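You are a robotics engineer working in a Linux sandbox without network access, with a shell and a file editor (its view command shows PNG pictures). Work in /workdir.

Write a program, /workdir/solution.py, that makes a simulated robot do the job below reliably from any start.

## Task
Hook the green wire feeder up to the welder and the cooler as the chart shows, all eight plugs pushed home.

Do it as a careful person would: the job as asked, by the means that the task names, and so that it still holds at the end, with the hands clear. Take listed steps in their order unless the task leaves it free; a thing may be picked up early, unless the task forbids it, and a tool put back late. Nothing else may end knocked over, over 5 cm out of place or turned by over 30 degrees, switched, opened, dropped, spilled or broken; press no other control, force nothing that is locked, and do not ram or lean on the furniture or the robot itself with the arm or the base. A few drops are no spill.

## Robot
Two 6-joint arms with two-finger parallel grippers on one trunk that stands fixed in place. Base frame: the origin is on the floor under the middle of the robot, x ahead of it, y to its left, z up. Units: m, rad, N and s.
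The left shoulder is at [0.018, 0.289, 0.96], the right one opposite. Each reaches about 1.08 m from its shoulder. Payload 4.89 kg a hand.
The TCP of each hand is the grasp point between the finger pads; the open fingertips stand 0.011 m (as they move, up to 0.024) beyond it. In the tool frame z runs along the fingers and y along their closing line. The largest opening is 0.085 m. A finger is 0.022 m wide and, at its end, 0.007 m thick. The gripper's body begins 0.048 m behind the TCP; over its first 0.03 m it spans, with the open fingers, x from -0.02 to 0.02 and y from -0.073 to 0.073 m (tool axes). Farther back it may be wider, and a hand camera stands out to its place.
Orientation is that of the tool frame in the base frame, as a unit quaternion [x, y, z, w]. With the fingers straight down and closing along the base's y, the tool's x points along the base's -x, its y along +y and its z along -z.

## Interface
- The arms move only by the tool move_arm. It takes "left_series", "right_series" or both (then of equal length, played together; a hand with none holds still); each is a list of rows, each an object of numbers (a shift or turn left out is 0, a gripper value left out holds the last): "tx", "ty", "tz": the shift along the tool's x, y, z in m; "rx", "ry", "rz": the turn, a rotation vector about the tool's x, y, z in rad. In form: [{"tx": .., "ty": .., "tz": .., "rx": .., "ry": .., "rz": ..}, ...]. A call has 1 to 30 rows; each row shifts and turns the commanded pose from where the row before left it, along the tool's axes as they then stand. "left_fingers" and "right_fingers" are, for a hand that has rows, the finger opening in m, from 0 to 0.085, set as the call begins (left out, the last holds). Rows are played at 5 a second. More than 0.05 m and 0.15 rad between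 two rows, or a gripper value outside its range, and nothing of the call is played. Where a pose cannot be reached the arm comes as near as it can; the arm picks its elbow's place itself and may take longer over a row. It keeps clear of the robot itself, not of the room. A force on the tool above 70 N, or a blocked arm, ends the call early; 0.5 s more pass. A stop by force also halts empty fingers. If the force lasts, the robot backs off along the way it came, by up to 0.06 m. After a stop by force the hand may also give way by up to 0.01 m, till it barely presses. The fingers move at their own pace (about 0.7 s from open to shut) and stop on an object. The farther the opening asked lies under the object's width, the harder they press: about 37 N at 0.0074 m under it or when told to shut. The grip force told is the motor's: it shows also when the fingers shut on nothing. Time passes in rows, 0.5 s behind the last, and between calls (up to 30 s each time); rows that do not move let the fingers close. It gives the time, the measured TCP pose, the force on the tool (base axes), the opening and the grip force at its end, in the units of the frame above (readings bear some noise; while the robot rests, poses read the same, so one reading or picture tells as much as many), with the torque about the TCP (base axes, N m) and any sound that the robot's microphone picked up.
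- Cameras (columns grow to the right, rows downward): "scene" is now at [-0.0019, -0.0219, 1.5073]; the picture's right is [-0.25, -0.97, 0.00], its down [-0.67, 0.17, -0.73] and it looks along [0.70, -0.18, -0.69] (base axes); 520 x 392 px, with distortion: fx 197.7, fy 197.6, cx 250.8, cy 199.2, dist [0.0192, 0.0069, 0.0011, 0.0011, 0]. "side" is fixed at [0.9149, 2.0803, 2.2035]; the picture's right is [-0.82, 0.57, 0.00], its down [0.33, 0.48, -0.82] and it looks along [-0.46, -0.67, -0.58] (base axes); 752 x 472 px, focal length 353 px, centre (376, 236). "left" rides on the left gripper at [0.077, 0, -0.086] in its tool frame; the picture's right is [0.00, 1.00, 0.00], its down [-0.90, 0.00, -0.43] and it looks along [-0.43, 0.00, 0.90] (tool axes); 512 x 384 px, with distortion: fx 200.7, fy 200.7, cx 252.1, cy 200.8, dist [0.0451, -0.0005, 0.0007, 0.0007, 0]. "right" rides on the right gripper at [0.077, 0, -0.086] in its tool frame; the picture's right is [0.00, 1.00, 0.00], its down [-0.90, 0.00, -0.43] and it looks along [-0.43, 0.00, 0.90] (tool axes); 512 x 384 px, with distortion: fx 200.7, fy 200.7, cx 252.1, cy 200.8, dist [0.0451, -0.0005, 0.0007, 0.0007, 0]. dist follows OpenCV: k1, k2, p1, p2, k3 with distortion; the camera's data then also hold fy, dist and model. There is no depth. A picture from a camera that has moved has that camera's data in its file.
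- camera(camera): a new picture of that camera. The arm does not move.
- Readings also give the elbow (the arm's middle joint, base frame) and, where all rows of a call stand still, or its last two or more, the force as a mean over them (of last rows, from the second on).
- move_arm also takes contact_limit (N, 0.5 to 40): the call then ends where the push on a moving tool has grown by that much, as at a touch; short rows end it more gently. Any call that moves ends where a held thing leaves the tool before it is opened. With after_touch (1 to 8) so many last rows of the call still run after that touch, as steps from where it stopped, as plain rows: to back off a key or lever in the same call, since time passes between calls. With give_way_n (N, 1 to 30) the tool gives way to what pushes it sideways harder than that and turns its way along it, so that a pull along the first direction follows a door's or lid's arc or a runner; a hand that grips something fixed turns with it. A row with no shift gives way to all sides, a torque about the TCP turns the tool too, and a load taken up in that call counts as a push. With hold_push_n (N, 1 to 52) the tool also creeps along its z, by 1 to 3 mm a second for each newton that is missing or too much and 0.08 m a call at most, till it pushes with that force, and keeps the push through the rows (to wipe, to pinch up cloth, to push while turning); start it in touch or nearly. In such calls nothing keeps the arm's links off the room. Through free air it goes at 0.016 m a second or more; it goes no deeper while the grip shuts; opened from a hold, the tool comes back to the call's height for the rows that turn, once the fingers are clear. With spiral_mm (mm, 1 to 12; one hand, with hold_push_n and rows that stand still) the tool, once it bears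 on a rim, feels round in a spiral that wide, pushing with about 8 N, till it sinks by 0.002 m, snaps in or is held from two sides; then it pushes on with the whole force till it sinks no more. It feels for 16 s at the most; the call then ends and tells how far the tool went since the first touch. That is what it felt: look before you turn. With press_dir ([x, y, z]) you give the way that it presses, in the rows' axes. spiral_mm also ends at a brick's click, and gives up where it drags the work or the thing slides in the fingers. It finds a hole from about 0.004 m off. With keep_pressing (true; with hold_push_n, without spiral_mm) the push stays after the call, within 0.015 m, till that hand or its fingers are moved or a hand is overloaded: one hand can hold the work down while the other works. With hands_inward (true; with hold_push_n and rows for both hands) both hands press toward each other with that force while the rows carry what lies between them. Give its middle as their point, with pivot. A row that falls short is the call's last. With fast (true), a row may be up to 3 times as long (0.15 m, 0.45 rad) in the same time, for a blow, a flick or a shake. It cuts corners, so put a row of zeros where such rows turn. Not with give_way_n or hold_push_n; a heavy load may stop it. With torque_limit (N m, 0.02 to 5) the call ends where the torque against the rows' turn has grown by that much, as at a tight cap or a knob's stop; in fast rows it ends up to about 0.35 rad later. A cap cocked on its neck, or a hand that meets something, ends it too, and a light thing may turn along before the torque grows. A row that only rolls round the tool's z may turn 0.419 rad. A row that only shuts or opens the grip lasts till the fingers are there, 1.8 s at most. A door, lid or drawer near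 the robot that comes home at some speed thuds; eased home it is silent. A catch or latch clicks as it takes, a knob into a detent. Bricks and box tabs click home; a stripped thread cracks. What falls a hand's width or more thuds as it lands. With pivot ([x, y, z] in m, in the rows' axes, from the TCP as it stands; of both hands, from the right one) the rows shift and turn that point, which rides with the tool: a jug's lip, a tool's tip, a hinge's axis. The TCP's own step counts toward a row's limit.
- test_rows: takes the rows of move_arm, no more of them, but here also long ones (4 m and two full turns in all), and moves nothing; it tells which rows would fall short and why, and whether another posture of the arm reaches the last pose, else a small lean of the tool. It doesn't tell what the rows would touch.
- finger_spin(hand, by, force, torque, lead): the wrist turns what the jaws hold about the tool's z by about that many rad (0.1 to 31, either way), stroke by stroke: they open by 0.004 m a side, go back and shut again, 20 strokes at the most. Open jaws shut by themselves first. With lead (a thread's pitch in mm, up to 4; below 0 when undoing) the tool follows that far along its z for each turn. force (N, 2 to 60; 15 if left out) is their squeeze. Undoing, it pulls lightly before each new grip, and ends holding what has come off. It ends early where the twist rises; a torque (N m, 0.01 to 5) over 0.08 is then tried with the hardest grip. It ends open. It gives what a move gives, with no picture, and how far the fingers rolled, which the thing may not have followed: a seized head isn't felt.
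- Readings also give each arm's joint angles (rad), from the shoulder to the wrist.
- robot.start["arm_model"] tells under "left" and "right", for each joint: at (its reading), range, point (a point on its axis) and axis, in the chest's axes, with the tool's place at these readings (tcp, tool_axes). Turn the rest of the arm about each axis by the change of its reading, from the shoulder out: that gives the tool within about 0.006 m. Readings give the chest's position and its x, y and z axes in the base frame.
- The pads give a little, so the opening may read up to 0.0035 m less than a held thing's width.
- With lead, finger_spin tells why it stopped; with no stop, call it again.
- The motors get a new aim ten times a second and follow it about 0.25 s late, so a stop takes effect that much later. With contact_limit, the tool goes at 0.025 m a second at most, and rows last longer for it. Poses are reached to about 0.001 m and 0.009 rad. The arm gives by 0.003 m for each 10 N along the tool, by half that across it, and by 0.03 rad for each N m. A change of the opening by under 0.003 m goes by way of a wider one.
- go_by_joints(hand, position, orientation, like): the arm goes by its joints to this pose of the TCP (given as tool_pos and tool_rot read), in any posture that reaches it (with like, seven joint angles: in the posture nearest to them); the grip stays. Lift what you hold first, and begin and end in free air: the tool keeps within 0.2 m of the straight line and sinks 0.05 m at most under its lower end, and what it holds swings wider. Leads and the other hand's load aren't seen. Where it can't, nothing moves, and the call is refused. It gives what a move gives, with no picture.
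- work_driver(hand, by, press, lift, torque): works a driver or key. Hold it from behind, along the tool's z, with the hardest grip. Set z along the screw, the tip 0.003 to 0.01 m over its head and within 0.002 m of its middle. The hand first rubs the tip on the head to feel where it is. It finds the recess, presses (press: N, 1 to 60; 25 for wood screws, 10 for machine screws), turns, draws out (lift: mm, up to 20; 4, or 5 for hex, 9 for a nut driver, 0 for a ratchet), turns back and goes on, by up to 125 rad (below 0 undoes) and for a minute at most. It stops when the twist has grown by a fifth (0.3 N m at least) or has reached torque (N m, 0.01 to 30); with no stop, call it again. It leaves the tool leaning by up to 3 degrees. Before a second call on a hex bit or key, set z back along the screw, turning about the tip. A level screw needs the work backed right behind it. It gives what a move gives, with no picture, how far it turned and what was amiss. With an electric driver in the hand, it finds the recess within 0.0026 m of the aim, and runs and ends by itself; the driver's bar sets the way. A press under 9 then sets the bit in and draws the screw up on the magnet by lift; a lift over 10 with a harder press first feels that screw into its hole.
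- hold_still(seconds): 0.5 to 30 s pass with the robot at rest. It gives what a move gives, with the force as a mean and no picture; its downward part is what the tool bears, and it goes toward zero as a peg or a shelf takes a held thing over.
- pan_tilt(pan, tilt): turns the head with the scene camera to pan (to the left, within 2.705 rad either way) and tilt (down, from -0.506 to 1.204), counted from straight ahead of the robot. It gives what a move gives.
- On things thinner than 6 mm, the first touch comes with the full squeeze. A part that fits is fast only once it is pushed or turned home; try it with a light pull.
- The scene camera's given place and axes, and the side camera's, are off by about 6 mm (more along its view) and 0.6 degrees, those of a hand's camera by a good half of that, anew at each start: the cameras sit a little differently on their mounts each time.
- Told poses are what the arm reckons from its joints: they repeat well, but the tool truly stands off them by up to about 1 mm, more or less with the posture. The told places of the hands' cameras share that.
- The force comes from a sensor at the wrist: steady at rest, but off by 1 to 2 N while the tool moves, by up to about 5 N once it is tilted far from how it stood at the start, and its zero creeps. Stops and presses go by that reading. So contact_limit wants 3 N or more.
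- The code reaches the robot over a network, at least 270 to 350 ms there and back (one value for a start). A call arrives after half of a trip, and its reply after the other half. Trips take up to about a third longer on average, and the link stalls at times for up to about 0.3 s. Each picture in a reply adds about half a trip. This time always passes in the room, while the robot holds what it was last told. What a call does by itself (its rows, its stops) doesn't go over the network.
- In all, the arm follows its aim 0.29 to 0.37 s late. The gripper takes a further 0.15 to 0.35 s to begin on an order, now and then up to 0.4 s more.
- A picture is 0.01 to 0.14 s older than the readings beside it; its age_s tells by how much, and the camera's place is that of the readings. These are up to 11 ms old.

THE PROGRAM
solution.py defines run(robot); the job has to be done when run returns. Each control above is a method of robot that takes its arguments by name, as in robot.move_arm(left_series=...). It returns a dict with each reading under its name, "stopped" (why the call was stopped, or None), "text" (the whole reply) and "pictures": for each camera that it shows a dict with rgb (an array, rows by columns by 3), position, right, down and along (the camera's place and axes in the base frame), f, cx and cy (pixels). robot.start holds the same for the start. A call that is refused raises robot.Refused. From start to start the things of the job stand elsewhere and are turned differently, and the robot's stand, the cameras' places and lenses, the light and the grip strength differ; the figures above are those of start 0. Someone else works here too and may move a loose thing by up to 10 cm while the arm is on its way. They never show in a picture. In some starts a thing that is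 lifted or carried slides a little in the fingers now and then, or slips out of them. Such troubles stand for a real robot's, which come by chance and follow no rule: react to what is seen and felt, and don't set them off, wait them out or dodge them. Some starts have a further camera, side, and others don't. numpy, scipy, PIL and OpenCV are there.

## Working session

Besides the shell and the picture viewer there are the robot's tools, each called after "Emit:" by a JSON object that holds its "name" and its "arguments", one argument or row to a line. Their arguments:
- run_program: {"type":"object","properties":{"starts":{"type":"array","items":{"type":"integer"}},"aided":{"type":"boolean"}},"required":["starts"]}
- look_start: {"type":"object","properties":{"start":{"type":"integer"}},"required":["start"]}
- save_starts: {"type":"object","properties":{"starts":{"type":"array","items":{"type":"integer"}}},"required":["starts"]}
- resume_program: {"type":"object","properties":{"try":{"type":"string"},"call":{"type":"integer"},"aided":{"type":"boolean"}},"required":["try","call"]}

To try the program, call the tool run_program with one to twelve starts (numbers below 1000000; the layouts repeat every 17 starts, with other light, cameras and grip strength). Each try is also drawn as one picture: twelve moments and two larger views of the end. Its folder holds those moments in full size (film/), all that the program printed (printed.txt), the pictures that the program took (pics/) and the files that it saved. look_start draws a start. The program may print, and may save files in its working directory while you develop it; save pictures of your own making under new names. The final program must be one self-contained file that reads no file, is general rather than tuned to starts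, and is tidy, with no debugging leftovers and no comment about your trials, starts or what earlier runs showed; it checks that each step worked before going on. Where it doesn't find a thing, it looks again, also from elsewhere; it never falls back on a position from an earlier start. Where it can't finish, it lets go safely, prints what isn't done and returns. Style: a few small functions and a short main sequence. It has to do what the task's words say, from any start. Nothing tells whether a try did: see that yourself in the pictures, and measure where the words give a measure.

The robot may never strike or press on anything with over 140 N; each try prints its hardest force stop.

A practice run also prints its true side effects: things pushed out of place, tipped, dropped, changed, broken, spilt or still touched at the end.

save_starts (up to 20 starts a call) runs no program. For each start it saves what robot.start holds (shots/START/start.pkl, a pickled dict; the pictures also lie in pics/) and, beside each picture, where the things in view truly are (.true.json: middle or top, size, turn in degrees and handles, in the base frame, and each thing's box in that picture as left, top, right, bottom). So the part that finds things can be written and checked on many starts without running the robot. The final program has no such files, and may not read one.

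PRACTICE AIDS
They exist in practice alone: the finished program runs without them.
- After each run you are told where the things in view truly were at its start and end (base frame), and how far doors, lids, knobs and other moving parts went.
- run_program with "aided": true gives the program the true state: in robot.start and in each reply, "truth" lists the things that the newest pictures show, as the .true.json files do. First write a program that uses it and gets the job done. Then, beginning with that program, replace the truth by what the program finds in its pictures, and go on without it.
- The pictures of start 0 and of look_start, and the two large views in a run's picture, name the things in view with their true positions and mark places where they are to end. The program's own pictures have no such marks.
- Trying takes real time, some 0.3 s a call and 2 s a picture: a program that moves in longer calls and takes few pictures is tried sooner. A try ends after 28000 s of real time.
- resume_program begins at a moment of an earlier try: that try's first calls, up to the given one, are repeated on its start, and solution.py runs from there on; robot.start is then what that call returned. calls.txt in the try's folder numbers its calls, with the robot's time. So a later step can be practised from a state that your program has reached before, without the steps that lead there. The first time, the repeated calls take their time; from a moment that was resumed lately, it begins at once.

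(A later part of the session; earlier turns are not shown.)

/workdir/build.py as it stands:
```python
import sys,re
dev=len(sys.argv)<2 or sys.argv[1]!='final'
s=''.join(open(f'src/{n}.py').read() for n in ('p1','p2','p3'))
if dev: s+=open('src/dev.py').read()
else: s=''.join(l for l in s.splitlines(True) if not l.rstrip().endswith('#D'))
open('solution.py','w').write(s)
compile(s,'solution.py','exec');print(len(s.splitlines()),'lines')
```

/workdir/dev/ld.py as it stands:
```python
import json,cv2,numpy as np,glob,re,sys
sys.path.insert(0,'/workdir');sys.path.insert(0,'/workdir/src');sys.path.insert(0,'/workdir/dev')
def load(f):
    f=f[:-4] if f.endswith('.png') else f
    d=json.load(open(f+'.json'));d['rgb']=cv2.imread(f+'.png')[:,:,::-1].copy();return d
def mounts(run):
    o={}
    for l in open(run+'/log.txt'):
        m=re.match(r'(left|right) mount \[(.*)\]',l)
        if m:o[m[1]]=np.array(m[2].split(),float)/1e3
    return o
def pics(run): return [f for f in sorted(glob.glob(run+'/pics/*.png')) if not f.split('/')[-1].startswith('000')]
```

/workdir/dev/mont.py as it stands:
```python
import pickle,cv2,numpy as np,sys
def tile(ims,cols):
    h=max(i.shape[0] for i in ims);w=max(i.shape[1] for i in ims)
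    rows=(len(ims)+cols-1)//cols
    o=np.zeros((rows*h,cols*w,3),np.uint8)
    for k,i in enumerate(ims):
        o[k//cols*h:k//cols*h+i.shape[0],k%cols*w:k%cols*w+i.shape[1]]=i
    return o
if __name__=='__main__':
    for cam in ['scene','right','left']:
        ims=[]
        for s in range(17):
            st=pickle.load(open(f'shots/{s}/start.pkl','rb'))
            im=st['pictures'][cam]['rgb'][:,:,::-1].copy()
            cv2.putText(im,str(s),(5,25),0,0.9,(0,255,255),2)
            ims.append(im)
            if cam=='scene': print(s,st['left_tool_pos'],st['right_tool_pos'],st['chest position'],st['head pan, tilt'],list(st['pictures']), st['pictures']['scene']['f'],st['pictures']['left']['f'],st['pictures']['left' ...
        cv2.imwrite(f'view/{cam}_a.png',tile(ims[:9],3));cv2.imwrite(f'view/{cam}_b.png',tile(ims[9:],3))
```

Emit:
{"name": "run_program", "arguments": {
  "starts": [102,103,104,105,106,107,108,109,110],
  "aided": false
}}

```text
start 102: the program ran to its end; ended at 438 s after 202 calls; force stops 0; side effects: none; picture: runs/027_start102/film.png
truly, at the start (base frame, m): black power lead middle [0.675, -0.314, 0.747]; black plug middle [0.758, -0.246, 0.752], turned -85.0 degrees; black plug middle [0.768, -0.366, 0.752], turned -85.0 degrees; yellow control lead middle [0.678, -0.352, 0.744]; yellow plug middle [0.758, -0.189, 0.749], turned -72.0 degrees; yellow plug middle [0.838, -0.436, 0.749], turned -72.0 degrees; blue hose middle [0.688, 0.086, 0.745]; blue plug middle [0.774, 0.149, 0.748], turned -88.0 degrees; blue plug middle [0.778, 0.029, 0.748], turned -88.0 degrees; red hose middle [0.655, 0.047, 0.745]; red plug middle [0.752, 0.196, 0.748], turned -78.0 degrees; red plug middle [0.804, -0.048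, 0.748], turned -78.0 degrees
truly, at the end (base frame, m): black power lead middle [0.8, -0.264, 0.793]; black plug middle [0.872, -0.206, 0.802], turned -91.0 degrees; black plug middle [0.905, -0.32, 0.801], turned -94.0 degrees; yellow control lead middle [0.758, -0.259, 0.775]; yellow plug middle [0.87, -0.137, 0.802], turned -90.0 degrees; yellow plug middle [0.895, -0.385, 0.802], turned -97.0 degrees; blue hose middle [0.796, 0.061, 0.796]; blue plug middle [0.897, 0.118, 0.801], turned -90.0 degrees; blue plug middle [0.872, -0.003, 0.802], turned -90.0 degrees; red hose middle [0.759, 0.059, 0.784]; red plug middle [0.897, 0.184, 0.801], turned -90.0 degrees; red plug middle [0.872, -0.069, 0.801], turned -90.0 degrees
All eight plugs are home.

start 103: the program ran to its end; ended at 983 s after 433 calls; force stops 0; side effects: none; picture: runs/027_start103/film.png
truly, at the start (base frame, m): black power lead middle [0.677, -0.288, 0.747]; black plug middle [0.776, -0.247, 0.752], turned -102.0 degrees; black plug middle [0.752, -0.365, 0.752], turned -101.0 degrees; yellow control lead middle [0.613, -0.285, 0.74]; yellow plug middle [0.735, -0.154, 0.749], turned -89.0 degrees; yellow plug middle [0.741, -0.41, 0.749], turned -89.0 degrees; blue hose middle [0.661, -0.029, 0.745]; blue plug middle [0.75, 0.03, 0.748], turned -91.0 degrees; blue plug middle [0.749, -0.09, 0.748], turned -91.0 degrees; red hose middle [0.698, 0.056, 0.748]; red plug middle [0.797, 0.214, 0.748], turned -73.0 degrees; red plug middle [0.844, -0.046, 0.748], turned -80.0 degrees
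truly, at the end (base frame, m): black power lead middle [0.778, -0.262, 0.796]; black plug middle [0.869, -0.208, 0.802], turned -94.0 degrees; black plug middle [0.864, -0.326, 0.802], turned -92.0 degrees; yellow control lead middle [0.743, -0.259, 0.773]; yellow plug middle [0.87, -0.139, 0.802], turned -93.0 degrees; yellow plug middle [0.859, -0.392, 0.801], turned -92.0 degrees; blue hose middle [0.78, 0.044, 0.797]; blue plug middle [0.86, 0.107, 0.802], turned -84.0 degrees; blue plug middle [0.879, -0.006, 0.801], turned -90.0 degrees; red hose middle [0.736, 0.041, 0.785]; red plug middle [0.851, 0.172, 0.801], turned -83.0 degrees; red plug middle [0.876, -0.072, 0.801], turned -91.0 degrees
All eight plugs are home.

start 104: the program ran to its end; ended at 476 s after 219 calls; force stops 0; side effects: none; picture: runs/027_start104/film.png
truly, at the start (base frame, m): black power lead middle [0.697, -0.366, 0.747]; black plug middle [0.779, -0.297, 0.752], turned -84.0 degrees; black plug middle [0.792, -0.417, 0.752], turned -84.0 degrees; yellow control lead middle [0.677, -0.381, 0.744]; yellow plug middle [0.783, -0.234, 0.749], turned -82.0 degrees; yellow plug middle [0.819, -0.492, 0.749], turned -82.0 degrees; blue hose middle [0.694, 0.057, 0.745]; blue plug middle [0.795, 0.091, 0.748], turned -106.0 degrees; blue plug middle [0.763, -0.025, 0.748], turned -106.0 degrees; red hose middle [0.643, 0.051, 0.745]; red plug middle [0.779, 0.166, 0.748], turned -94.0 degrees; red plug middle [0.76, -0.083, 0.748], turned -94.0 degrees
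truly, at the end (base frame, m): black power lead middle [0.781, -0.317, 0.795]; black plug middle [0.872, -0.257, 0.802], turned -90.0 degrees; black plug middle [0.866, -0.379, 0.801], turned -88.0 degrees; yellow control lead middle [0.745, -0.317, 0.776]; yellow plug middle [0.87, -0.187, 0.801], turned -90.0 degrees; yellow plug middle [0.865, -0.445, 0.802], turned -88.0 degrees; blue hose middle [0.779, -0.003, 0.797]; blue plug middle [0.864, 0.063, 0.801], turned -83.0 degrees; blue plug middle [0.872, -0.054, 0.802], turned -88.0 degrees; red hose middle [0.736, -0.007, 0.786]; red plug middle [0.854, 0.127, 0.801], turned -81.0 degrees; red plug middle [0.872, -0.119, 0.802], turned -90.0 degrees
All eight plugs are home.

start 105: the program ran to its end; ended at 479 s after 219 calls; force stops 0; side effects: none; picture: runs/027_start105/film.png
truly, at the start (base frame, m): black power lead middle [0.722, -0.385, 0.747]; black plug middle [0.792, -0.304, 0.752], turned -75.0 degrees; black plug middle [0.823, -0.42, 0.752], turned -75.0 degrees; yellow control lead middle [0.652, -0.383, 0.744]; yellow plug middle [0.744, -0.228, 0.749], turned -77.0 degrees; yellow plug middle [0.803, -0.481, 0.749], turned -77.0 degrees; blue hose middle [0.725, 0.007, 0.745]; blue plug middle [0.788, 0.094, 0.748], turned -70.0 degrees; blue plug middle [0.829, -0.019, 0.748], turned -70.0 degrees; red hose middle [0.687, 0.044, 0.745]; red plug middle [0.816, 0.166, 0.748], turned -91.0 degrees; red plug middle [0.81, -0.084, 0.748], turned -91.0 degrees
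truly, at the end (base frame, m): black power lead middle [0.801, -0.305, 0.794]; black plug middle [0.872, -0.256, 0.802], turned -93.0 degrees; black plug middle [0.908, -0.356, 0.802], turned -98.0 degrees; yellow control lead middle [0.756, -0.296, 0.77]; yellow plug middle [0.87, -0.187, 0.801], turned -90.0 degrees; yellow plug middle [0.893, -0.419, 0.802], turned -102.0 degrees; blue hose middle [0.801, -0.009, 0.796]; blue plug middle [0.909, 0.045, 0.802], turned -75.0 degrees; blue plug middle [0.871, -0.055, 0.802], turned -87.0 degrees; red hose middle [0.751, -0.02, 0.783]; red plug middle [0.888, 0.106, 0.802], turned -73.0 degrees; red plug middle [0.872, -0.12, 0.801], turned -88.0 degrees
All eight plugs are home.

start 106: the program ran to its end; ended at 421 s after 196 calls; force stops 0; side effects: none; picture: runs/027_start106/film.png
truly, at the start (base frame, m): black power lead middle [0.702, -0.453, 0.747]; black plug middle [0.781, -0.38, 0.752], turned -82.0 degrees; black plug middle [0.799, -0.499, 0.752], turned -81.0 degrees; yellow control lead middle [0.619, -0.457, 0.742]; yellow plug middle [0.727, -0.313, 0.749], turned -83.0 degrees; yellow plug middle [0.76, -0.569, 0.749], turned -83.0 degrees; blue hose middle [0.725, -0.038, 0.745]; blue plug middle [0.831, -0.029, 0.748], turned -119.0 degrees; blue plug middle [0.773, -0.134, 0.748], turned -119.0 degrees; red hose middle [0.677, -0.084, 0.745]; red plug middle [0.81, 0.034, 0.748], turned -93.0 degrees; red plug middle [0.796, -0.216, 0.748], turned -93.0 degrees
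truly, at the end (base frame, m): black power lead middle [0.784, -0.414, 0.795]; black plug middle [0.872, -0.356, 0.802], turned -91.0 degrees; black plug middle [0.873, -0.471, 0.801], turned -87.0 degrees; yellow control lead middle [0.75, -0.413, 0.772]; yellow plug middle [0.869, -0.287, 0.801], turned -90.0 degrees; yellow plug middle [0.874, -0.537, 0.802], turned -87.0 degrees; blue hose middle [0.793, -0.093, 0.797]; blue plug middle [0.892, -0.03, 0.802], turned -84.0 degrees; blue plug middle [0.872, -0.153, 0.802], turned -89.0 degrees; red hose middle [0.752, -0.096, 0.785]; red plug middle [0.884, 0.036, 0.801], turned -84.0 degrees; red plug middle [0.872, -0.219, 0.801], turned -90.0 degrees
All eight plugs are home.

start 107: the program ran to its end; ended at 419 s after 196 calls; force stops 0; side effects: none; picture: runs/027_start107/film.png
truly, at the start (base frame, m): black power lead middle [0.687, -0.47, 0.747]; black plug middle [0.762, -0.395, 0.752], turned -79.0 degrees; black plug middle [0.785, -0.513, 0.752], turned -79.0 degrees; yellow control lead middle [0.659, -0.48, 0.744]; yellow plug middle [0.749, -0.323, 0.749], turned -76.0 degrees; yellow plug middle [0.813, -0.575, 0.749], turned -76.0 degrees; blue hose middle [0.745, -0.081, 0.745]; blue plug middle [0.84, -0.03, 0.748], turned -96.0 degrees; blue plug middle [0.827, -0.15, 0.748], turned -96.0 degrees; red hose middle [0.663, -0.113, 0.745]; red plug middle [0.774, 0.027, 0.748], turned -83.0 degrees; red plug middle [0.804, -0.222, 0.748], turned -83.0 degrees
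truly, at the end (base frame, m): black power lead middle [0.78, -0.404, 0.795]; black plug middle [0.872, -0.356, 0.802], turned -92.0 degrees; black plug middle [0.869, -0.458, 0.801], turned -89.0 degrees; yellow control lead middle [0.742, -0.403, 0.774]; yellow plug middle [0.87, -0.287, 0.802], turned -90.0 degrees; yellow plug middle [0.865, -0.523, 0.802], turned -90.0 degrees; blue hose middle [0.786, -0.095, 0.797]; blue plug middle [0.879, -0.036, 0.801], turned -89.0 degrees; blue plug middle [0.872, -0.153, 0.802], turned -89.0 degrees; red hose middle [0.748, -0.096, 0.786]; red plug middle [0.877, 0.03, 0.801], turned -88.0 degrees; red plug middle [0.872, -0.219, 0.801], turned -90.0 degrees
All eight plugs are home.

start 108: the program ran to its end; ended at 464 s after 215 calls; force stops 0; side effects: none; picture: runs/027_start108/film.png
truly, at the start (base frame, m): black power lead middle [0.724, -0.436, 0.747]; black plug middle [0.797, -0.357, 0.752], turned -77.0 degrees; black plug middle [0.824, -0.475, 0.752], turned -77.0 degrees; yellow control lead middle [0.672, -0.439, 0.744]; yellow plug middle [0.78, -0.294, 0.749], turned -83.0 degrees; yellow plug middle [0.813, -0.552, 0.749], turned -83.0 degrees; blue hose middle [0.66, -0.041, 0.745]; blue plug middle [0.742, 0.028, 0.748], turned -84.0 degrees; blue plug middle [0.755, -0.091, 0.748], turned -84.0 degrees; red hose middle [0.629, -0.053, 0.744]; red plug middle [0.754, 0.073, 0.748], turned -89.0 degrees; red plug middle [0.757, -0.176, 0.748], turned -89.0 degrees
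truly, at the end (base frame, m): black power lead middle [0.79, -0.358, 0.795]; black plug middle [0.865, -0.3, 0.802], turned -93.0 degrees; black plug middle [0.892, -0.415, 0.801], turned -92.0 degrees; yellow control lead middle [0.753, -0.353, 0.773]; yellow plug middle [0.865, -0.231, 0.801], turned -93.0 degrees; yellow plug middle [0.886, -0.481, 0.801], turned -93.0 degrees; blue hose middle [0.781, -0.04, 0.797]; blue plug middle [0.867, 0.017, 0.801], turned -92.0 degrees; blue plug middle [0.874, -0.098, 0.802], turned -91.0 degrees; red hose middle [0.743, -0.038, 0.784]; red plug middle [0.868, 0.082, 0.801], turned -92.0 degrees; red plug middle [0.871, -0.163, 0.801], turned -92.0 degrees
All eight plugs are home.

start 109: the program ran to its end; ended at 470 s after 204 calls; force stops 0; side effects: none; picture: runs/027_start109/film.png
truly, at the start (base frame, m): black power lead middle [0.707, -0.37, 0.747]; black plug middle [0.774, -0.286, 0.752], turned -73.0 degrees; black plug middle [0.81, -0.4, 0.752], turned -72.0 degrees; yellow control lead middle [0.643, -0.359, 0.744]; yellow plug middle [0.773, -0.233, 0.749], turned -92.0 degrees; yellow plug middle [0.764, -0.493, 0.749], turned -92.0 degrees; blue hose middle [0.693, 0.027, 0.745]; blue plug middle [0.769, 0.102, 0.748], turned -80.0 degrees; blue plug middle [0.79, -0.016, 0.748], turned -80.0 degrees; red hose middle [0.677, 0.062, 0.745]; red plug middle [0.822, 0.164, 0.748], turned -100.0 degrees; red plug middle [0.781, -0.083, 0.748], turned -99.0 degrees
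truly, at the end (base frame, m): black power lead middle [0.799, -0.295, 0.795]; black plug middle [0.882, -0.246, 0.802], turned -94.0 degrees; black plug middle [0.895, -0.355, 0.801], turned -99.0 degrees; yellow control lead middle [0.756, -0.287, 0.77]; yellow plug middle [0.881, -0.178, 0.801], turned -92.0 degrees; yellow plug middle [0.879, -0.418, 0.801], turned -101.0 degrees; blue hose middle [0.797, 0.009, 0.797]; blue plug middle [0.886, 0.068, 0.801], turned -88.0 degrees; blue plug middle [0.887, -0.045, 0.802], turned -90.0 degrees; red hose middle [0.756, 0.009, 0.784]; red plug middle [0.882, 0.134, 0.801], turned -87.0 degrees; red plug middle [0.885, -0.11, 0.801], turned -91.0 degrees
All eight plugs are home.

start 110: the program ran to its end; ended at 504 s after 219 calls; force stops 0; side effects: none; picture: runs/027_start110/film.png
truly, at the start (base frame, m): black power lead middle [0.716, -0.425, 0.747]; black plug middle [0.754, -0.325, 0.752], turned -55.0 degrees; black plug middle [0.823, -0.423, 0.752], turned -55.0 degrees; yellow control lead middle [0.684, -0.347, 0.744]; yellow plug middle [0.822, -0.23, 0.749], turned -96.0 degrees; yellow plug middle [0.796, -0.489, 0.749], turned -96.0 degrees; blue hose middle [0.707, 0.049, 0.745]; blue plug middle [0.801, 0.1, 0.748], turned -96.0 degrees; blue plug middle [0.789, -0.02, 0.748], turned -96.0 degrees; red hose middle [0.651, 0.052, 0.745]; red plug middle [0.8, 0.149, 0.748], turned -102.0 degrees; red plug middle [0.75, -0.096, 0.748], turned -102.0 degrees
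truly, at the end (base frame, m): black power lead middle [0.792, -0.304, 0.794]; black plug middle [0.872, -0.256, 0.802], turned -93.0 degrees; black plug middle [0.891, -0.357, 0.801], turned -95.0 degrees; yellow control lead middle [0.748, -0.298, 0.772]; yellow plug middle [0.87, -0.187, 0.801], turned -90.0 degrees; yellow plug middle [0.88, -0.421, 0.802], turned -98.0 degrees; blue hose middle [0.792, 0.004, 0.797]; blue plug middle [0.89, 0.059, 0.801], turned -89.0 degrees; blue plug middle [0.872, -0.053, 0.802], turned -89.0 degrees; red hose middle [0.752, 0.001, 0.786]; red plug middle [0.887, 0.124, 0.801], turned -88.0 degrees; red plug middle [0.872, -0.119, 0.802], turned -90.0 degrees
All eight plugs are home.
```

View /workdir/runs/027_start103/film.png

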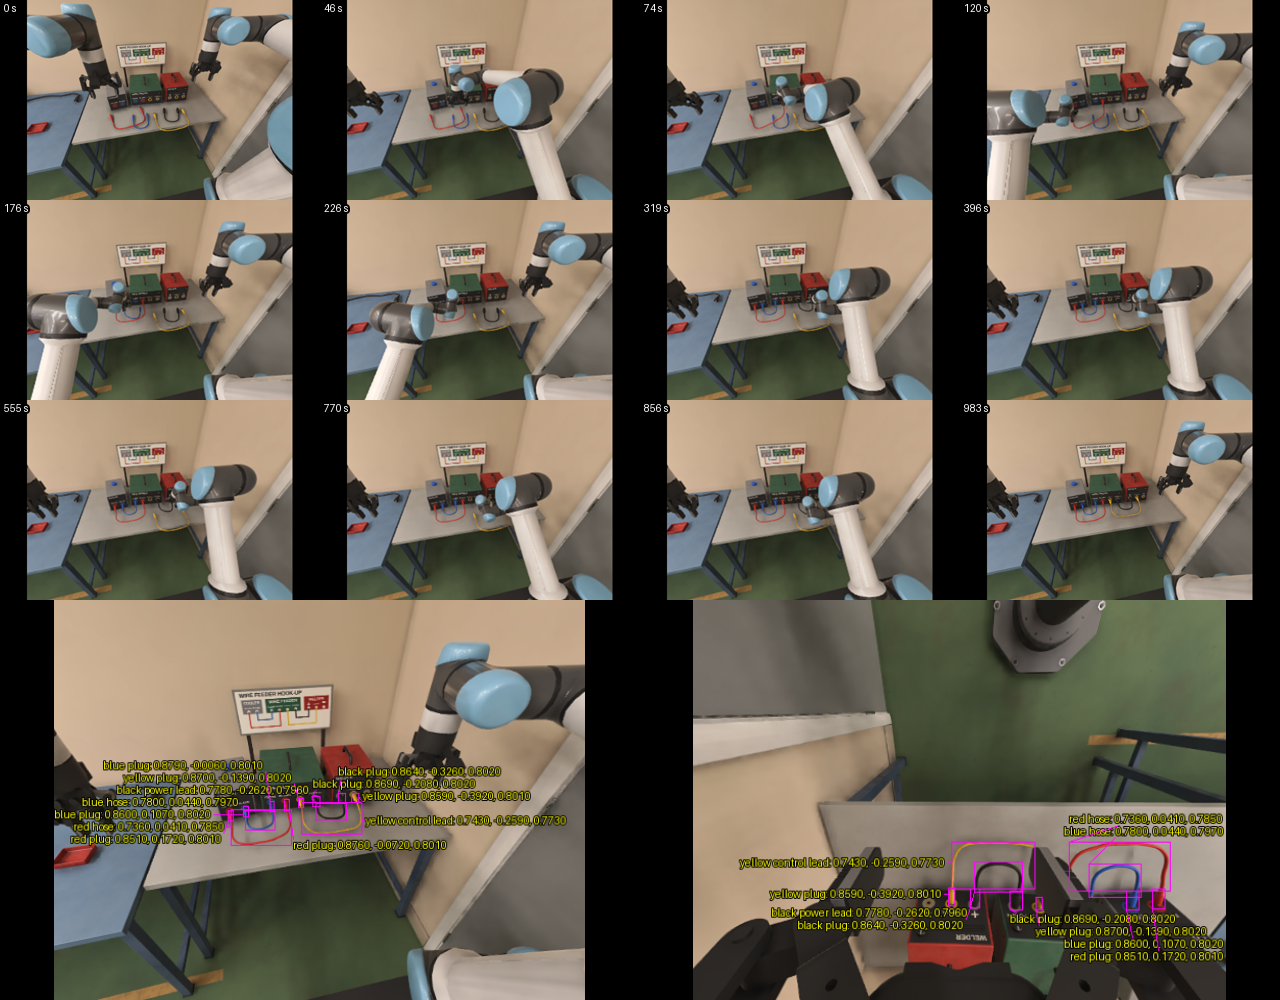

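```bash
cd /workdir && ls runs/027_start103 && ls runs/027_start103/pics | wc -l && head -c 1500 runs/027_start103/calls.txt && cat dev/vw.py && cat dev/odd.sh
```

```text
calls.txt
film
film.png
pics
printed.txt
solution.py
176
1 3.0 s move_arm
2 3.3 s camera
3 6.5 s move_arm
4 6.8 s camera
5 9.2 s move_arm
6 9.6 s camera
7 11.9 s move_arm
8 15.2 s move_arm
9 18.1 s move_arm
10 18.5 s camera
11 21.6 s move_arm
12 21.9 s camera
13 24.2 s move_arm
14 24.6 s camera
15 36.1 s move_arm
16 36.5 s camera
17 38.6 s move_arm
18 39.0 s camera
19 46.2 s move_arm
20 46.6 s camera
21 48.5 s move_arm
22 48.8 s camera
23 51.1 s move_arm
24 51.5 s camera
25 60.4 s move_arm
26 60.8 s camera
27 63.0 s move_arm
28 66.9 s move_arm
29 69.2 s move_arm
30 71.6 s move_arm
31 73.7 s move_arm
32 75.6 s move_arm
33 76.0 s camera
34 77.8 s move_arm
35 84.8 s move_arm
36 86.1 s move_arm
37 87.7 s move_arm
38 89.0 s move_arm
39 91.5 s move_arm
40 93.5 s move_arm
41 95.3 s move_arm
42 98.9 s move_arm
43 102.0 s move_arm
44 102.4 s camera
45 104.5 s move_arm
46 104.9 s camera
47 113.4 s move_arm
48 113.7 s camera
49 115.7 s move_arm
50 119.6 s move_arm
51 121.9 s move_arm
52 124.3 s move_arm
53 126.6 s move_arm
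54 128.6 s move_arm
55 129.0 s camera
56 130.9 s move_arm
57 137.8 s move_arm
58 139.1 s move_arm
59 140.4 s move_arm
60 141.8 s move_arm
61 144.4 s move_arm
62 146.4 s move_arm
63 148.3 s move_arm
64 148.6 s camera
65 150.8 s move_arm
66 151.1 s camera
67 158.0 s move_arm
68 158.3 s camera
69 160.4 s move_arm
70 164.3 s move_arm
71 166.7 s move_arm
72 169.0 s move_arm
73 172.0 s move_arm
74 173.9 s move_arm
75 174.3 s camera
76 176.2 s move_arm
77 183.1 s move_arm
78 184.4 s move_arm
79 185.7 s move_arm
80 187.1 s move_armimport sys,glob,cv2,re,os
sys.path.insert(0,'/workdir/dev')
from mont import tile
# vw.py cols run:call,call ... : pictures by my call numbers
ims=[]
for a in sys.argv[2:]:
    d,ns=a.split(':')
    calls=[int(l.split()[0][1:]) for l in open(f'runs/{d}/log.txt') if ' pic ' in l]
    fs=[f for f in sorted(glob.glob(f'runs/{d}/pics/*.png')) if not os.path.basename(f).startswith('000')]
    for n in ns.split(','):
        i=len(calls)-1 if n=='e' else min(range(len(calls)),key=lambda i:abs(calls[i]-int(n)))
        im=cv2.imread(fs[i])[::-1,::-1].copy();im=(255*(im/255.)**0.8).astype('uint8')[40:]
        cv2.putText(im,f'{d} #{calls[i]}',(5,15),0,0.5,(0,255,255),1);ims.append(im)
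cv2.imwrite('view/a.png',tile(ims,int(sys.argv[1])))
python dev/sum.py "$@" | grep -v -E '^[a-z]+[12] t[0-9]+ #[0-9]+ y-?[0-9]+ gap[0-9]+ a-?[0-9.]+ P28!\([^)]*\)$' | sed -E 's/ a-?[0-9.]+ P28!\([^)]*\)$/ ok/' | cut -c1-230 | tr '\n' '|' | sed 's/|== /\n/g'; echo
```

```bash
cd /workdir && cp solution.py final_v1.py && python build.py && cat src/dev.py && cat dev/sum.py | head -60; awk '$4=="camera"{printf "%s@%s ",$1,$2}' runs/027_start103/calls.txt; ls runs/027_start103/pics | head -20
```

```text
1044 lines


_LOG = []
def _fmt(x):
    if isinstance(x, Plug):
        c = x.shoulder - (BOOT - LEADS[x.colour].pin) / 2 * x.axis
        return f"{x.colour}[{c[0]:.4f} {c[1]:.4f} {c[2]:.4f} yaw {np.degrees(x.yaw):.0f} pitch {np.degrees(x.pitch):.0f}]"
    if isinstance(x, Panel):
        return f"{x.name}[{x.middle[0]:.4f} {x.middle[1]:.4f} {x.middle[2]:.4f} yaw {np.degrees(x.yaw):.1f}]"
    if isinstance(x, dict):
        return " ".join(_fmt(v) for v in x.values())
    if isinstance(x, np.ndarray):
        return np.array2string(x, precision=1 if abs(x).max() > 1.5 else 3, suppress_small=True, max_line_width=200)
    return str(x)
def log(*a):
    with open("log.txt", "a") as f:
        f.write(" ".join(_fmt(x) for x in a) + "\n")
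_N = [0]
def dev_start(robot):
    import pickle
    for name in ("move_arm", "camera", "test_rows", "hold_still", "pan_tilt", "go_by_joints"):
        def wrap(f, name=name):
            def g(*a, **k):
                r = f(*a, **k); _N[0] += 1
                if name == "camera":
                    t = r.get("truth")
                    log(f"      #{_N[0]} pic {k['camera']}")
                    if t:
                        with open("truth.txt", "a") as o:
                            o.write(f"#{_N[0]} " + "; ".join(f"{x['name'].split()[0]} {x['centre']} {x['yaw']+90:.0f} {90-x['tilt']}" for x in t if "plug" in x["name"]) + "\n")
                return r
            return g
        setattr(robot, name, wrap(getattr(robot, name)))
def dev_call(arm, options):
    r = arm.reply
    extra = [t.strip()[:70] for t in r["text"].replace("\n", "|").split("|") if "heard" in t or "short" in t or "first touch" in t]
    if r["stopped"] or extra:
        log(f"      #{_N[0]} t={r['clock']} {arm.hand}", arm.position.round(4).tolist(), "F", arm.reading("contact_force"), "gap", arm.reading("finger_gap"), (r["stopped"] or "")[:90], extra)
def dev_end():
    pass
import sys,glob,re,numpy as np
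# one line per attempt
for d in sorted(sum((glob.glob(f'runs/{a}*') for a in sys.argv[1:]),[])):
    print('==',d); line=''
    for l in open(d+'/log.txt'):
        l=l.strip()
        if l.startswith('JOB'):
            if line: print(line)
            m=re.match(r"JOB (\w+) \[(.*)\] (\d+) (\S+)",l); line=f"{m[1]}{m[2].count(',')+1} t{float(m[4]):.0f}"
        elif l.startswith('#') and ' pic ' in l: last=l.split()[0]
        elif l.startswith('in the way'): line+=' ROOM '+l.split()[3].split('[')[0]
        elif l.startswith('refit'):
            p=l.split(); y=re.search(r'yaw (\S+) pitch (\S+)\]',l); line+=f" {last} y{y[1]}"+(f" p{y[2]}" if abs(int(y[2]))>9 else '')+(f" fit{p[1]}/{p[2]}" if min(float(p[1]),float(p[2]))<.6 else ''); fresh=1
        elif l.startswith('grip') and 'y' in line[6:]:
            m=re.match(r'grip \((.*)\) risk (\S+)',l)
            if ' #' in line and (m[1]!='0.42, 0.0, 0.0, 0.01, 0.01' or float(m[2])>.5): line+=f" g({m[1].replace(' ','').replace('0.','.')}) r{m[2]}"
        elif l.startswith('gap'): line+=' gap%.0f'%(1e3*float(l.split()[1]))+(' GRIP'+l.split()[2] if 'blue2' in line and len(l.split())>2 else '')
        elif l.startswith(('touch','end')): line+=' '+l[0]+'%.0f'%float(re.search(r'\[\s*(\S+)',l)[1])
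        elif l.startswith('press'):
            v=[float(x) for x in re.search(r'\[(.*?)\]',l)[1].split()]; line+=' P'+l.split()[1]+('!' if 'True' in l else '-')+'(%.0f,%.1f)'%(v[0],v[2])
        elif l.startswith('aim'):
            v=re.search(r'\[(.*?)\] (\S+)',l); line+=' a%.1f'%float(v[1].split()[0])+('' if float(v[2])<.15 else '?'+v[2])
        elif l.startswith('short'): line+='' if abs(float(l.split()[1]))<2 else ' short'+l.split()[1]
        elif l.startswith('check'):
            v=np.array(l[l.find('[')+1:-1].split(),float); line+='' if v.max()>.6 else ' '+l
        elif l.startswith('joined'): line+='' if l=='joined True True' else ' '+l
        elif l.startswith('pull'): line+='' if float(l.split()[-1])<1 else ' '+l
        elif l.startswith('lift'): line+=' '+l if 'True' in l else ''
        elif l.startswith('NOTE'): line+=' '+l[5:]
        elif l.startswith('#') and ('stopped' in l or 'heard' in l or 'short' in l):
            if 'thud' in l: line+=' THUD'
            if 'changed by as much' in l: pass
            elif 'sank' in l or ('heard: snap' in l and 'stopped' not in l): pass
            else: line+=' <'+l.split()[0]+' '+l[l.find('gap')+9:][:100]+'>'
        elif 'mount None' in l: print(l)
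    print(line)
2@3.3 4@6.8 6@9.6 10@18.5 12@21.9 14@24.6 16@36.5 18@39.0 20@46.6 22@48.8 24@51.5 26@60.8 33@76.0 44@102.4 46@104.9 48@113.7 55@129.0 64@148.6 66@151.1 68@158.3 75@174.3 84@194.2 86@196.6 88@202.9 95@217.3 106@243.5 108@246.0 110@250.4 112@252.7 114@255.2 116@259.8 123@275.3 132@294.1 134@296.7 136@302.0 143@319.6 161@360.1 163@362.7 165@367.8 172@385.3 193@441.1 195@443.6 197@448.6 204@466.5 222@507.3 224@509.9 226@512.7 228@515.1 230@519.4 232@522.0 234@526.9 241@544.8 262@600.1 264@602.5 266@607.4 273@625.5 294@679.7 296@682.1 298@687.2 305@704.8 323@745.6 325@747.8 327@750.5 329@752.8 331@756.3 333@758.8 335@763.4 342@781.9 365@842.4 367@844.8 369@849.7 376@867.2 385@886.1 387@888.5 389@892.8 396@908.9 405@928.0 407@930.4 409@933.9 416@949.8 425@968.9 427@971.1 429@973.8 431@976.4 000_left.json
000_left.png
000_right.json
000_right.png
000_scene.json
000_scene.png
000_side.json
000_side.png
002_left.json
002_left.png
005_left.json
005_left.png
007_left.json
007_left.png
013_right.json
013_right.png
015_right.json
015_right.png
018_right.json
018_right.png
```

Emit:
{"name": "run_program", "arguments": {
  "starts": [103],
  "aided": true
}}

```text
start 103: the program ran to its end; ended at 598 s after 263 calls; force stops 0; side effects: none; picture: runs/028_start103/film.png
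truly, at the start (base frame, m): black power lead middle [0.677, -0.288, 0.747]; black plug middle [0.776, -0.247, 0.752], turned -102.0 degrees; black plug middle [0.752, -0.365, 0.752], turned -101.0 degrees; yellow control lead middle [0.613, -0.285, 0.74]; yellow plug middle [0.735, -0.154, 0.749], turned -89.0 degrees; yellow plug middle [0.741, -0.41, 0.749], turned -89.0 degrees; blue hose middle [0.661, -0.029, 0.745]; blue plug middle [0.75, 0.03, 0.748], turned -91.0 degrees; blue plug middle [0.749, -0.09, 0.748], turned -91.0 degrees; red hose middle [0.698, 0.056, 0.748]; red plug middle [0.797, 0.214, 0.748], turned -73.0 degrees; red plug middle [0.844, -0.046, 0.748], turned -80.0 degrees
truly, at the end (base frame, m): black power lead middle [0.778, -0.262, 0.794]; black plug middle [0.869, -0.208, 0.802], turned -94.0 degrees; black plug middle [0.864, -0.326, 0.801], turned -91.0 degrees; yellow control lead middle [0.744, -0.259, 0.771]; yellow plug middle [0.87, -0.139, 0.801], turned -93.0 degrees; yellow plug middle [0.859, -0.392, 0.802], turned -92.0 degrees; blue hose middle [0.78, 0.044, 0.796]; blue plug middle [0.86, 0.107, 0.802], turned -84.0 degrees; blue plug middle [0.879, -0.006, 0.801], turned -90.0 degrees; red hose middle [0.736, 0.042, 0.785]; red plug middle [0.851, 0.172, 0.801], turned -83.0 degrees; red plug middle [0.876, -0.072, 0.801], turned -92.0 degrees
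All eight plugs are home.
```

```bash
cd /workdir && python dev/sum.py 028; awk '/JOB black/{f=1} /JOB yellow/{f=0} f' runs/028_start103/log.txt | cut -c1-220 | head -120
```

```text
== runs/028_start103
 joined True False outer first
red2 t45 #26 y9 gap17 a1.0 P28!(4,-0.4)
red1 t91 #48 y16 gap17 a-0.2 P28!(5,-1.3)
blue2 t144 #68 y-1 gap17 GRIP21.3 a0.0 P28!(4,-0.6)
blue1 t189 #88 y-8 gap16 a-0.5 P28!(5,-0.6)
black2 t251 #116 y-12 gap25 a-1.5 P28!(1,-0.6)
black1 t293 #136 y-48 gap25 a0.5 P28-(-15,-3.7) P28-(-11,-6.7) P28-(-2,-7.4) PR0-(4,-11.2) PR-5-(12,-14.4)
black1 t371 #167 y-48 gap25 a0.2 P28-(-16,-3.7) P28-(-13,-4.5) P28-(-5,-7.4) PR0-(0,-11.7) PR-5-(7,-15.3) PR-5-(13,-17.0)
black1 t452 #199 y-49 gap24 a0.0 P28!(-3,-0.7)
yellow2 t498 #219 y3 gap18 a0.8 P28!(5,-0.1)
yellow1 t540 #239 y-18 gap19 a0.2 P28!(4,-1.0)
JOB black ['feeder', 'welder'] 0 250.8
      #112 pic right
      #114 pic right
   cand lift 0.0 share 1.00 black[0.7746 -0.2473 0.7522 yaw -11 pitch -5]
   cand lift 0.0 share 1.00 black[0.7514 -0.3658 0.7514 yaw -14 pitch -7]
   cand lift 0.0 share 0.94 yellow[0.7333 -0.1545 0.7490 yaw 2 pitch -1]
   cand lift 0.0 share 0.86 yellow[0.7412 -0.4114 0.7473 yaw 1 pitch -0]
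  grip (0.42, 0.0, 0.0, 0.01, 0.01) risk 1.0 soft 379
      #116 pic right
  lift 2.0 False
  grip (0.42, 0.0, 0.0, 0.01, 0.01) risk 0.5 soft 405
  refit 1.00 1.00 black[0.7760 -0.2472 0.7512 yaw -12 pitch -0]
  short -0.4 depth 17.6
  gap 0.025 20.6
      #123 pic right
  aim [-1.5  2. ] 0.00
      #125 t=284.6 right [0.8576, -0.2082, 0.8165] F [-6.9 -0.4  0.2] gap 0.025 stopped in row 29 (right hand): the force on the tool changed by as much as was asked; the ['heard: snap']
  press 28 True [ 1.311  0.511 -0.588] [-6.9 -0.4  0.2]
  pull 6.8 gave 0.1
JOB black ['welder'] 0 293.2
      #132 pic right
      #134 pic right
   cand lift 0.0 share 0.97 black[0.7728 -0.3679 0.7519 yaw -47 pitch -5]
   cand lift 0.0 share 0.97 yellow[0.7405 -0.4103 0.7498 yaw 3 pitch 3]
   cand lift 0.0 share 0.83 yellow[0.7337 -0.1544 0.7485 yaw 0 pitch 3]
  grip (0.72, -0.014, -0.22, 0.01, 0.004) risk 6.7 soft 1074
      #136 pic right
  lift -0.9 False
  grip (0.72, -0.014, -0.22, 0.01, 0.004) risk 0.6 soft 738
  refit 1.00 1.00 black[0.7729 -0.3667 0.7512 yaw -48 pitch -0]
  short 0.4 depth 19.9
  gap 0.025 20.9
      #143 pic right
  aim [0.5 0.5] 0.02
      #145 t=327.1 right [0.8163, -0.3236, 0.813] F [-4.9 -2.1 -1. ] gap 0.024 stopped in row 16 (right hand): the force on the tool changed by as much as was asked; the []
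  press 28 False [-15.    1.8  -3.7] [-4.9 -2.1 -1. ]
      #149 t=336.9 right [0.8203, -0.3249, 0.813] F [-3.3 -1.3 -1.4] gap 0.023 stopped in row 20 (right hand): the force on the tool changed by as much as was asked; the []
  press 28 False [-11.    0.5  -6.7] [-3.3 -1.3 -1.4]
      #153 t=348.4 right [0.829, -0.3259, 0.8058] F [-2.8 -1.3 -0.2] gap 0.023 stopped in row 27 (right hand): the force on the tool changed by as much as was asked; the []
  press 28 False [-2.3 -0.5 -7.4] [-2.8 -1.3 -0.2]
  press R0 False [  3.9  -0.4 -11.2] [-25.7  -1.1  -6.4]
  press R-5 False [ 12.   -0.3 -14.4] [-26.7  -1.7  -1.9]
JOB black ['welder'] 1 371.3
      #163 pic right
      #165 pic right
   cand lift 0.0 share 1.00 black[0.7703 -0.3649 0.7506 yaw -47 pitch -3]
   cand lift 0.0 share 0.92 yellow[0.7332 -0.1545 0.7485 yaw 1 pitch 2]
   cand lift 0.0 share 1.00 yellow[0.7407 -0.4108 0.7482 yaw 1 pitch -3]
  grip (0.34, 0.006, 0.22, 0.01, 0.01) risk 9.1 soft 1040
      #167 pic right
  lift -0.1 False
  grip (0.72, -0.014, -0.22, 0.01, 0.01) risk 5.6 soft 990
  refit 1.00 0.89 black[0.7703 -0.3638 0.7512 yaw -48 pitch -0]
  short -0.1 depth 19.9
  gap 0.025 20.5
      #174 pic right
  aim [0.25 0.5 ] 0.01
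      #176 t=406.3 right [0.816, -0.324, 0.8126] F [-4.2 -1.2 -1.7] gap 0.024 stopped in row 17 (right hand): the force on the tool changed by as much as was asked; the []
  press 28 False [-15.6   1.7  -3.7] [-4.2 -1.2 -1.7]
      #180 t=415.9 right [0.8189, -0.3251, 0.8148] F [-4.  -1.3 -1.5] gap 0.023 stopped in row 18 (right hand): the force on the tool changed by as much as was asked; the []
  press 28 False [-12.7   0.6  -4.5] [-4.  -1.3 -1.5]
      #184 t=426.6 right [0.8266, -0.3251, 0.8054] F [-4.2 -1.5 -1.1] gap 0.023 stopped in row 24 (right hand): the force on the tool changed by as much as was asked; the []
  press 28 False [-5.   0.6 -7.4] [-4.2 -1.5 -1.1]
  press R0 False [  0.1   0.6 -11.7] [-25.8  -0.9  -7.2]
  press R-5 False [  7.2   0.7 -15.3] [-27.8  -0.9  -4.2]
  press R-5 False [ 13.    0.6 -17. ] [-28.6  -1.   -0.7]
JOB black ['welder'] 2 452.4
      #195 pic right
      #197 pic right
   cand lift 0.0 share 1.00 black[0.7689 -0.3637 0.7500 yaw -48 pitch -3]
   cand lift 0.0 share 0.83 yellow[0.7353 -0.1517 0.7443 yaw 1 pitch 0]
   cand lift 0.0 share 1.00 yellow[0.7406 -0.4105 0.7494 yaw 2 pitch 2]
  grip (0.52, -0.014, -0.22, 0.01, 0.004) risk 5.0 soft 1004
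      #199 pic right
  lift -1.0 False
  grip (0.72, -0.008, -0.22, 0.01, 0.01) risk 0.9 soft 792
  refit 1.00 1.00 black[0.7689 -0.3633 0.7512 yaw -49 pitch -0]
  short -0.5 depth 19.9
  gap 0.024 20.6
      #206 pic right
  aim [ 6.9388939e-15 -4.0000000e+00] 0.03
      #208 t=489.8 right [0.8349, -0.326, 0.8153] F [-5.3 -1.9 -1.3] gap 0.023 stopped in row 27 (right hand): the force on the tool changed by as much as was asked; the ['heard: snap']
  press 28 True [-2.9  0.2 -0.7] [-5.3 -1.9 -1.3]
  pull 5.0 gave 0.1
```

```bash
cd /workdir && python dev/vw.py 3 028_start103:132,134,136,143,167,206 && cat dev/picks.py | head -60; ls dev
```

```text
import sys,glob,re,os,numpy as np
sys.path.insert(0,'/workdir');sys.path.insert(0,'/workdir/dev')
import solution as S
S.log=lambda *a:None
from ld import load
def picks(d):
    T={}
    for l in open(d+'/truth.txt'):
        k,r=l.split(' ',1);T[k]=[(m[0],np.array(eval(m[1])),float(m[2]),float(m[3])) for m in re.findall(r'(\w+) (\[.*?\]) (\S+) ([-\d]+)',r)]
    fs=[f for f in sorted(glob.glob(f'{d}/pics/*.png')) if not os.path.basename(f).startswith('000')]
    i=-1;M={};P={};V=[]
    for l in open(d+'/log.txt'):
        l=l.strip()
        if ' mount ' in l: M[l.split()[0]]=np.array(l[l.find('[')+1:-1].split(),float)/1e3
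        if l.startswith('cooler['):
            for m in re.findall(r'(\w+)\[(\S+) (\S+) (\S+) yaw (\S+)\]',l): P[m[0]]=S.Panel(m[0],np.array(m[1:4],float),np.radians(float(m[4])))
        if l.startswith('JOB'): V=[]
        if ' pic ' in l:
            k=l.split()[0];hand=l.split()[2];i+=1;V.append((i,hand,k))
        if l.startswith('refit'):
            m=re.search(r'(\w+)\[(\S+) (\S+) (\S+) yaw (\S+) pitch (\S+)\]',l);c=m[1]
            ctr=np.array([m[2],m[3],m[4]],float);yaw,pitch=np.radians([float(m[5]),float(m[6])])
            plug=S.Plug(c,ctr+(S.BOOT-S.LEADS[c].pin)/2*S.heading(yaw,pitch),yaw,pitch)
            tt=[t for t in T.get(k,[]) if t[0]==c]
            if tt:
                t=min(tt,key=lambda t:np.linalg.norm(t[1]-ctr))
                yield k,plug,[S.View(load(fs[j]),M[h],n<2) for n,(j,h,_) in enumerate(V)],P,t
def centre(p): return p.shoulder-(S.BOOT-S.LEADS[p.colour].pin)/2*p.axis
base.py
c3.pkl
cam.py
col.py
e1.py
exp.py
exp1.py
fitgrip.py
grip.pkl
held.py
held2.py
layouts.pkl
ld.py
looks.py
mont.py
odd.sh
picks.py
resume.py
scramble.py
scramble2.py
seg.py
show.py
st1.py
st2.py
stress.py
sum.py
t1.py
t10.py
t11.py
t12.py
t13.pkl
t13.py
t14.py
t15.py
t16.py
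t17.py
t18.py
t19.py
t2.py
t3.py
t4.py
t5.py
t6.py
t7.py
t8.pkl
t8.py
t8b.py
t9.py
top.py
vw.py
```

View /workdir/view/a.png

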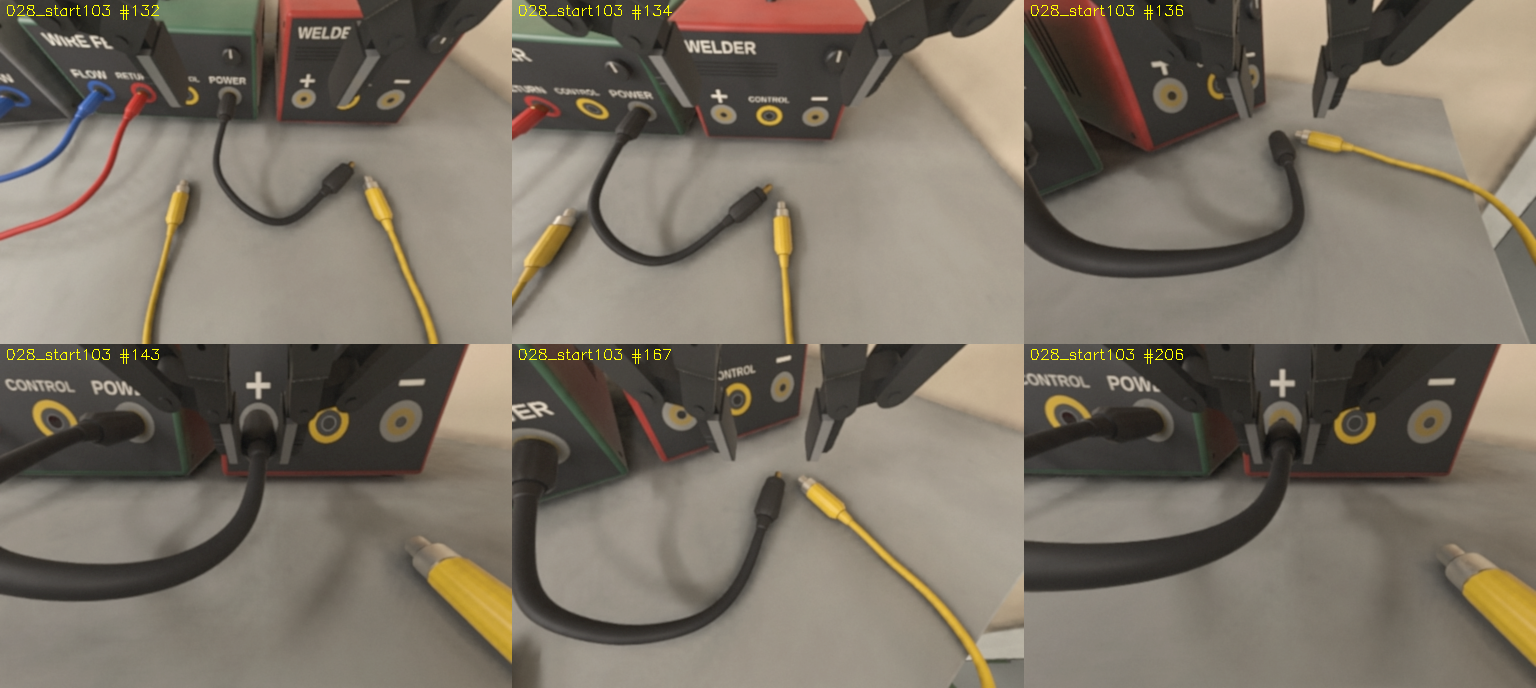

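```bash
cd /workdir && cat > dev/t20.py <<'E'
import sys;sys.path.insert(0,'/workdir/dev')
from picks import *
import matplotlib;matplotlib.use('Agg');import matplotlib.pyplot as plt
E
python dev/t20.py 2>&1 | tail -1; cat dev/t19.py | head -50; cat dev/t17.py | head -40
```

```text
ModuleNotFoundError: No module named 'matplotlib'
from picks import *
import cv2
from mont import tile
class Rb: start={}
ims=[]
for a in sys.argv[1:]:
  d,ks=a.split(':')
  for k,plug,V,P,t in picks('runs/'+d):
    if k[1:] in ks.split(','):
        shop=S.Shop(Rb);shop.panels=P
        one,s1=S.close_fit(shop,V,plug);pc=S.lead_pieces(V,one,shop.bench)
        g=S.best_grip(shop,V,one,one)
        print(a,[round((p.middle[2]-.74)*1e3) for p in pc],[round(S.grip_risk(shop,S.make_grip(p,shop.bench,.1,left=.004,right=.004),p,*S.obstacles(shop,V,p)),1) for p in pc],g and (round(g.lean,2),round(g.opening,4)))
        im=cv2.resize(V[-1].picture['rgb'][...,::-1],None,fx=1,fy=1)
        for p in pc: cv2.circle(im,tuple(V[-1].project(p.middle).astype(int)),2,(0,255,0),-1)
        ims.append(im[::-1,::-1][100:,100:400].copy())
cv2.imwrite('view/a.png',tile(ims,5))
from picks import *
from multiprocessing import Pool
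class Rb: start={}
B={'blue':(-.3,0),'red':(0,.3,.6),'yellow':(0,.5,.8,1.1,1.4)}
def f(d):
    R=[]
    for k,plug,V,P,t in picks(d):
        shop=S.Shop(Rb);shop.panels=P
        for b in B.get(plug.colour,()):
            S.BLOOM[plug.colour]=b
            two,s2=S.fit_plug(V[:2],plug)
            one,s1=S.close_fit(shop,V,two)
            e=lambda p:np.r_[(centre(p)-t[1])@S.heading(p.yaw),(centre(p)-t[1])@S.heading(p.yaw+np.pi/2),(centre(p)-t[1])[2],np.radians(np.degrees(p.yaw)-t[2])/17.45]*1e3
            R.append((plug.colour,b,np.r_[e(two),e(one)],s2,s1))
    return R
with Pool(2) as p: R=sum(p.map(f,sorted(sum((glob.glob(f'runs/{a}*') for a in sys.argv[1:]),[]))),[])
np.set_printoptions(precision=2,suppress=True,linewidth=200)
for c in B:
  for b in B[c]:
    Q=[r for r in R if r[:2]==(c,b)];A=np.array([r[2] for r in Q])
    print(c,b,'med',np.median(A,0).round(1),'mad',(1.48*np.median(abs(A-np.median(A,0)),0)).round(1),np.percentile([r[3] for r in Q],[0,5,50]),np.percentile([r[4] for r in Q],[0,5,50]))
```

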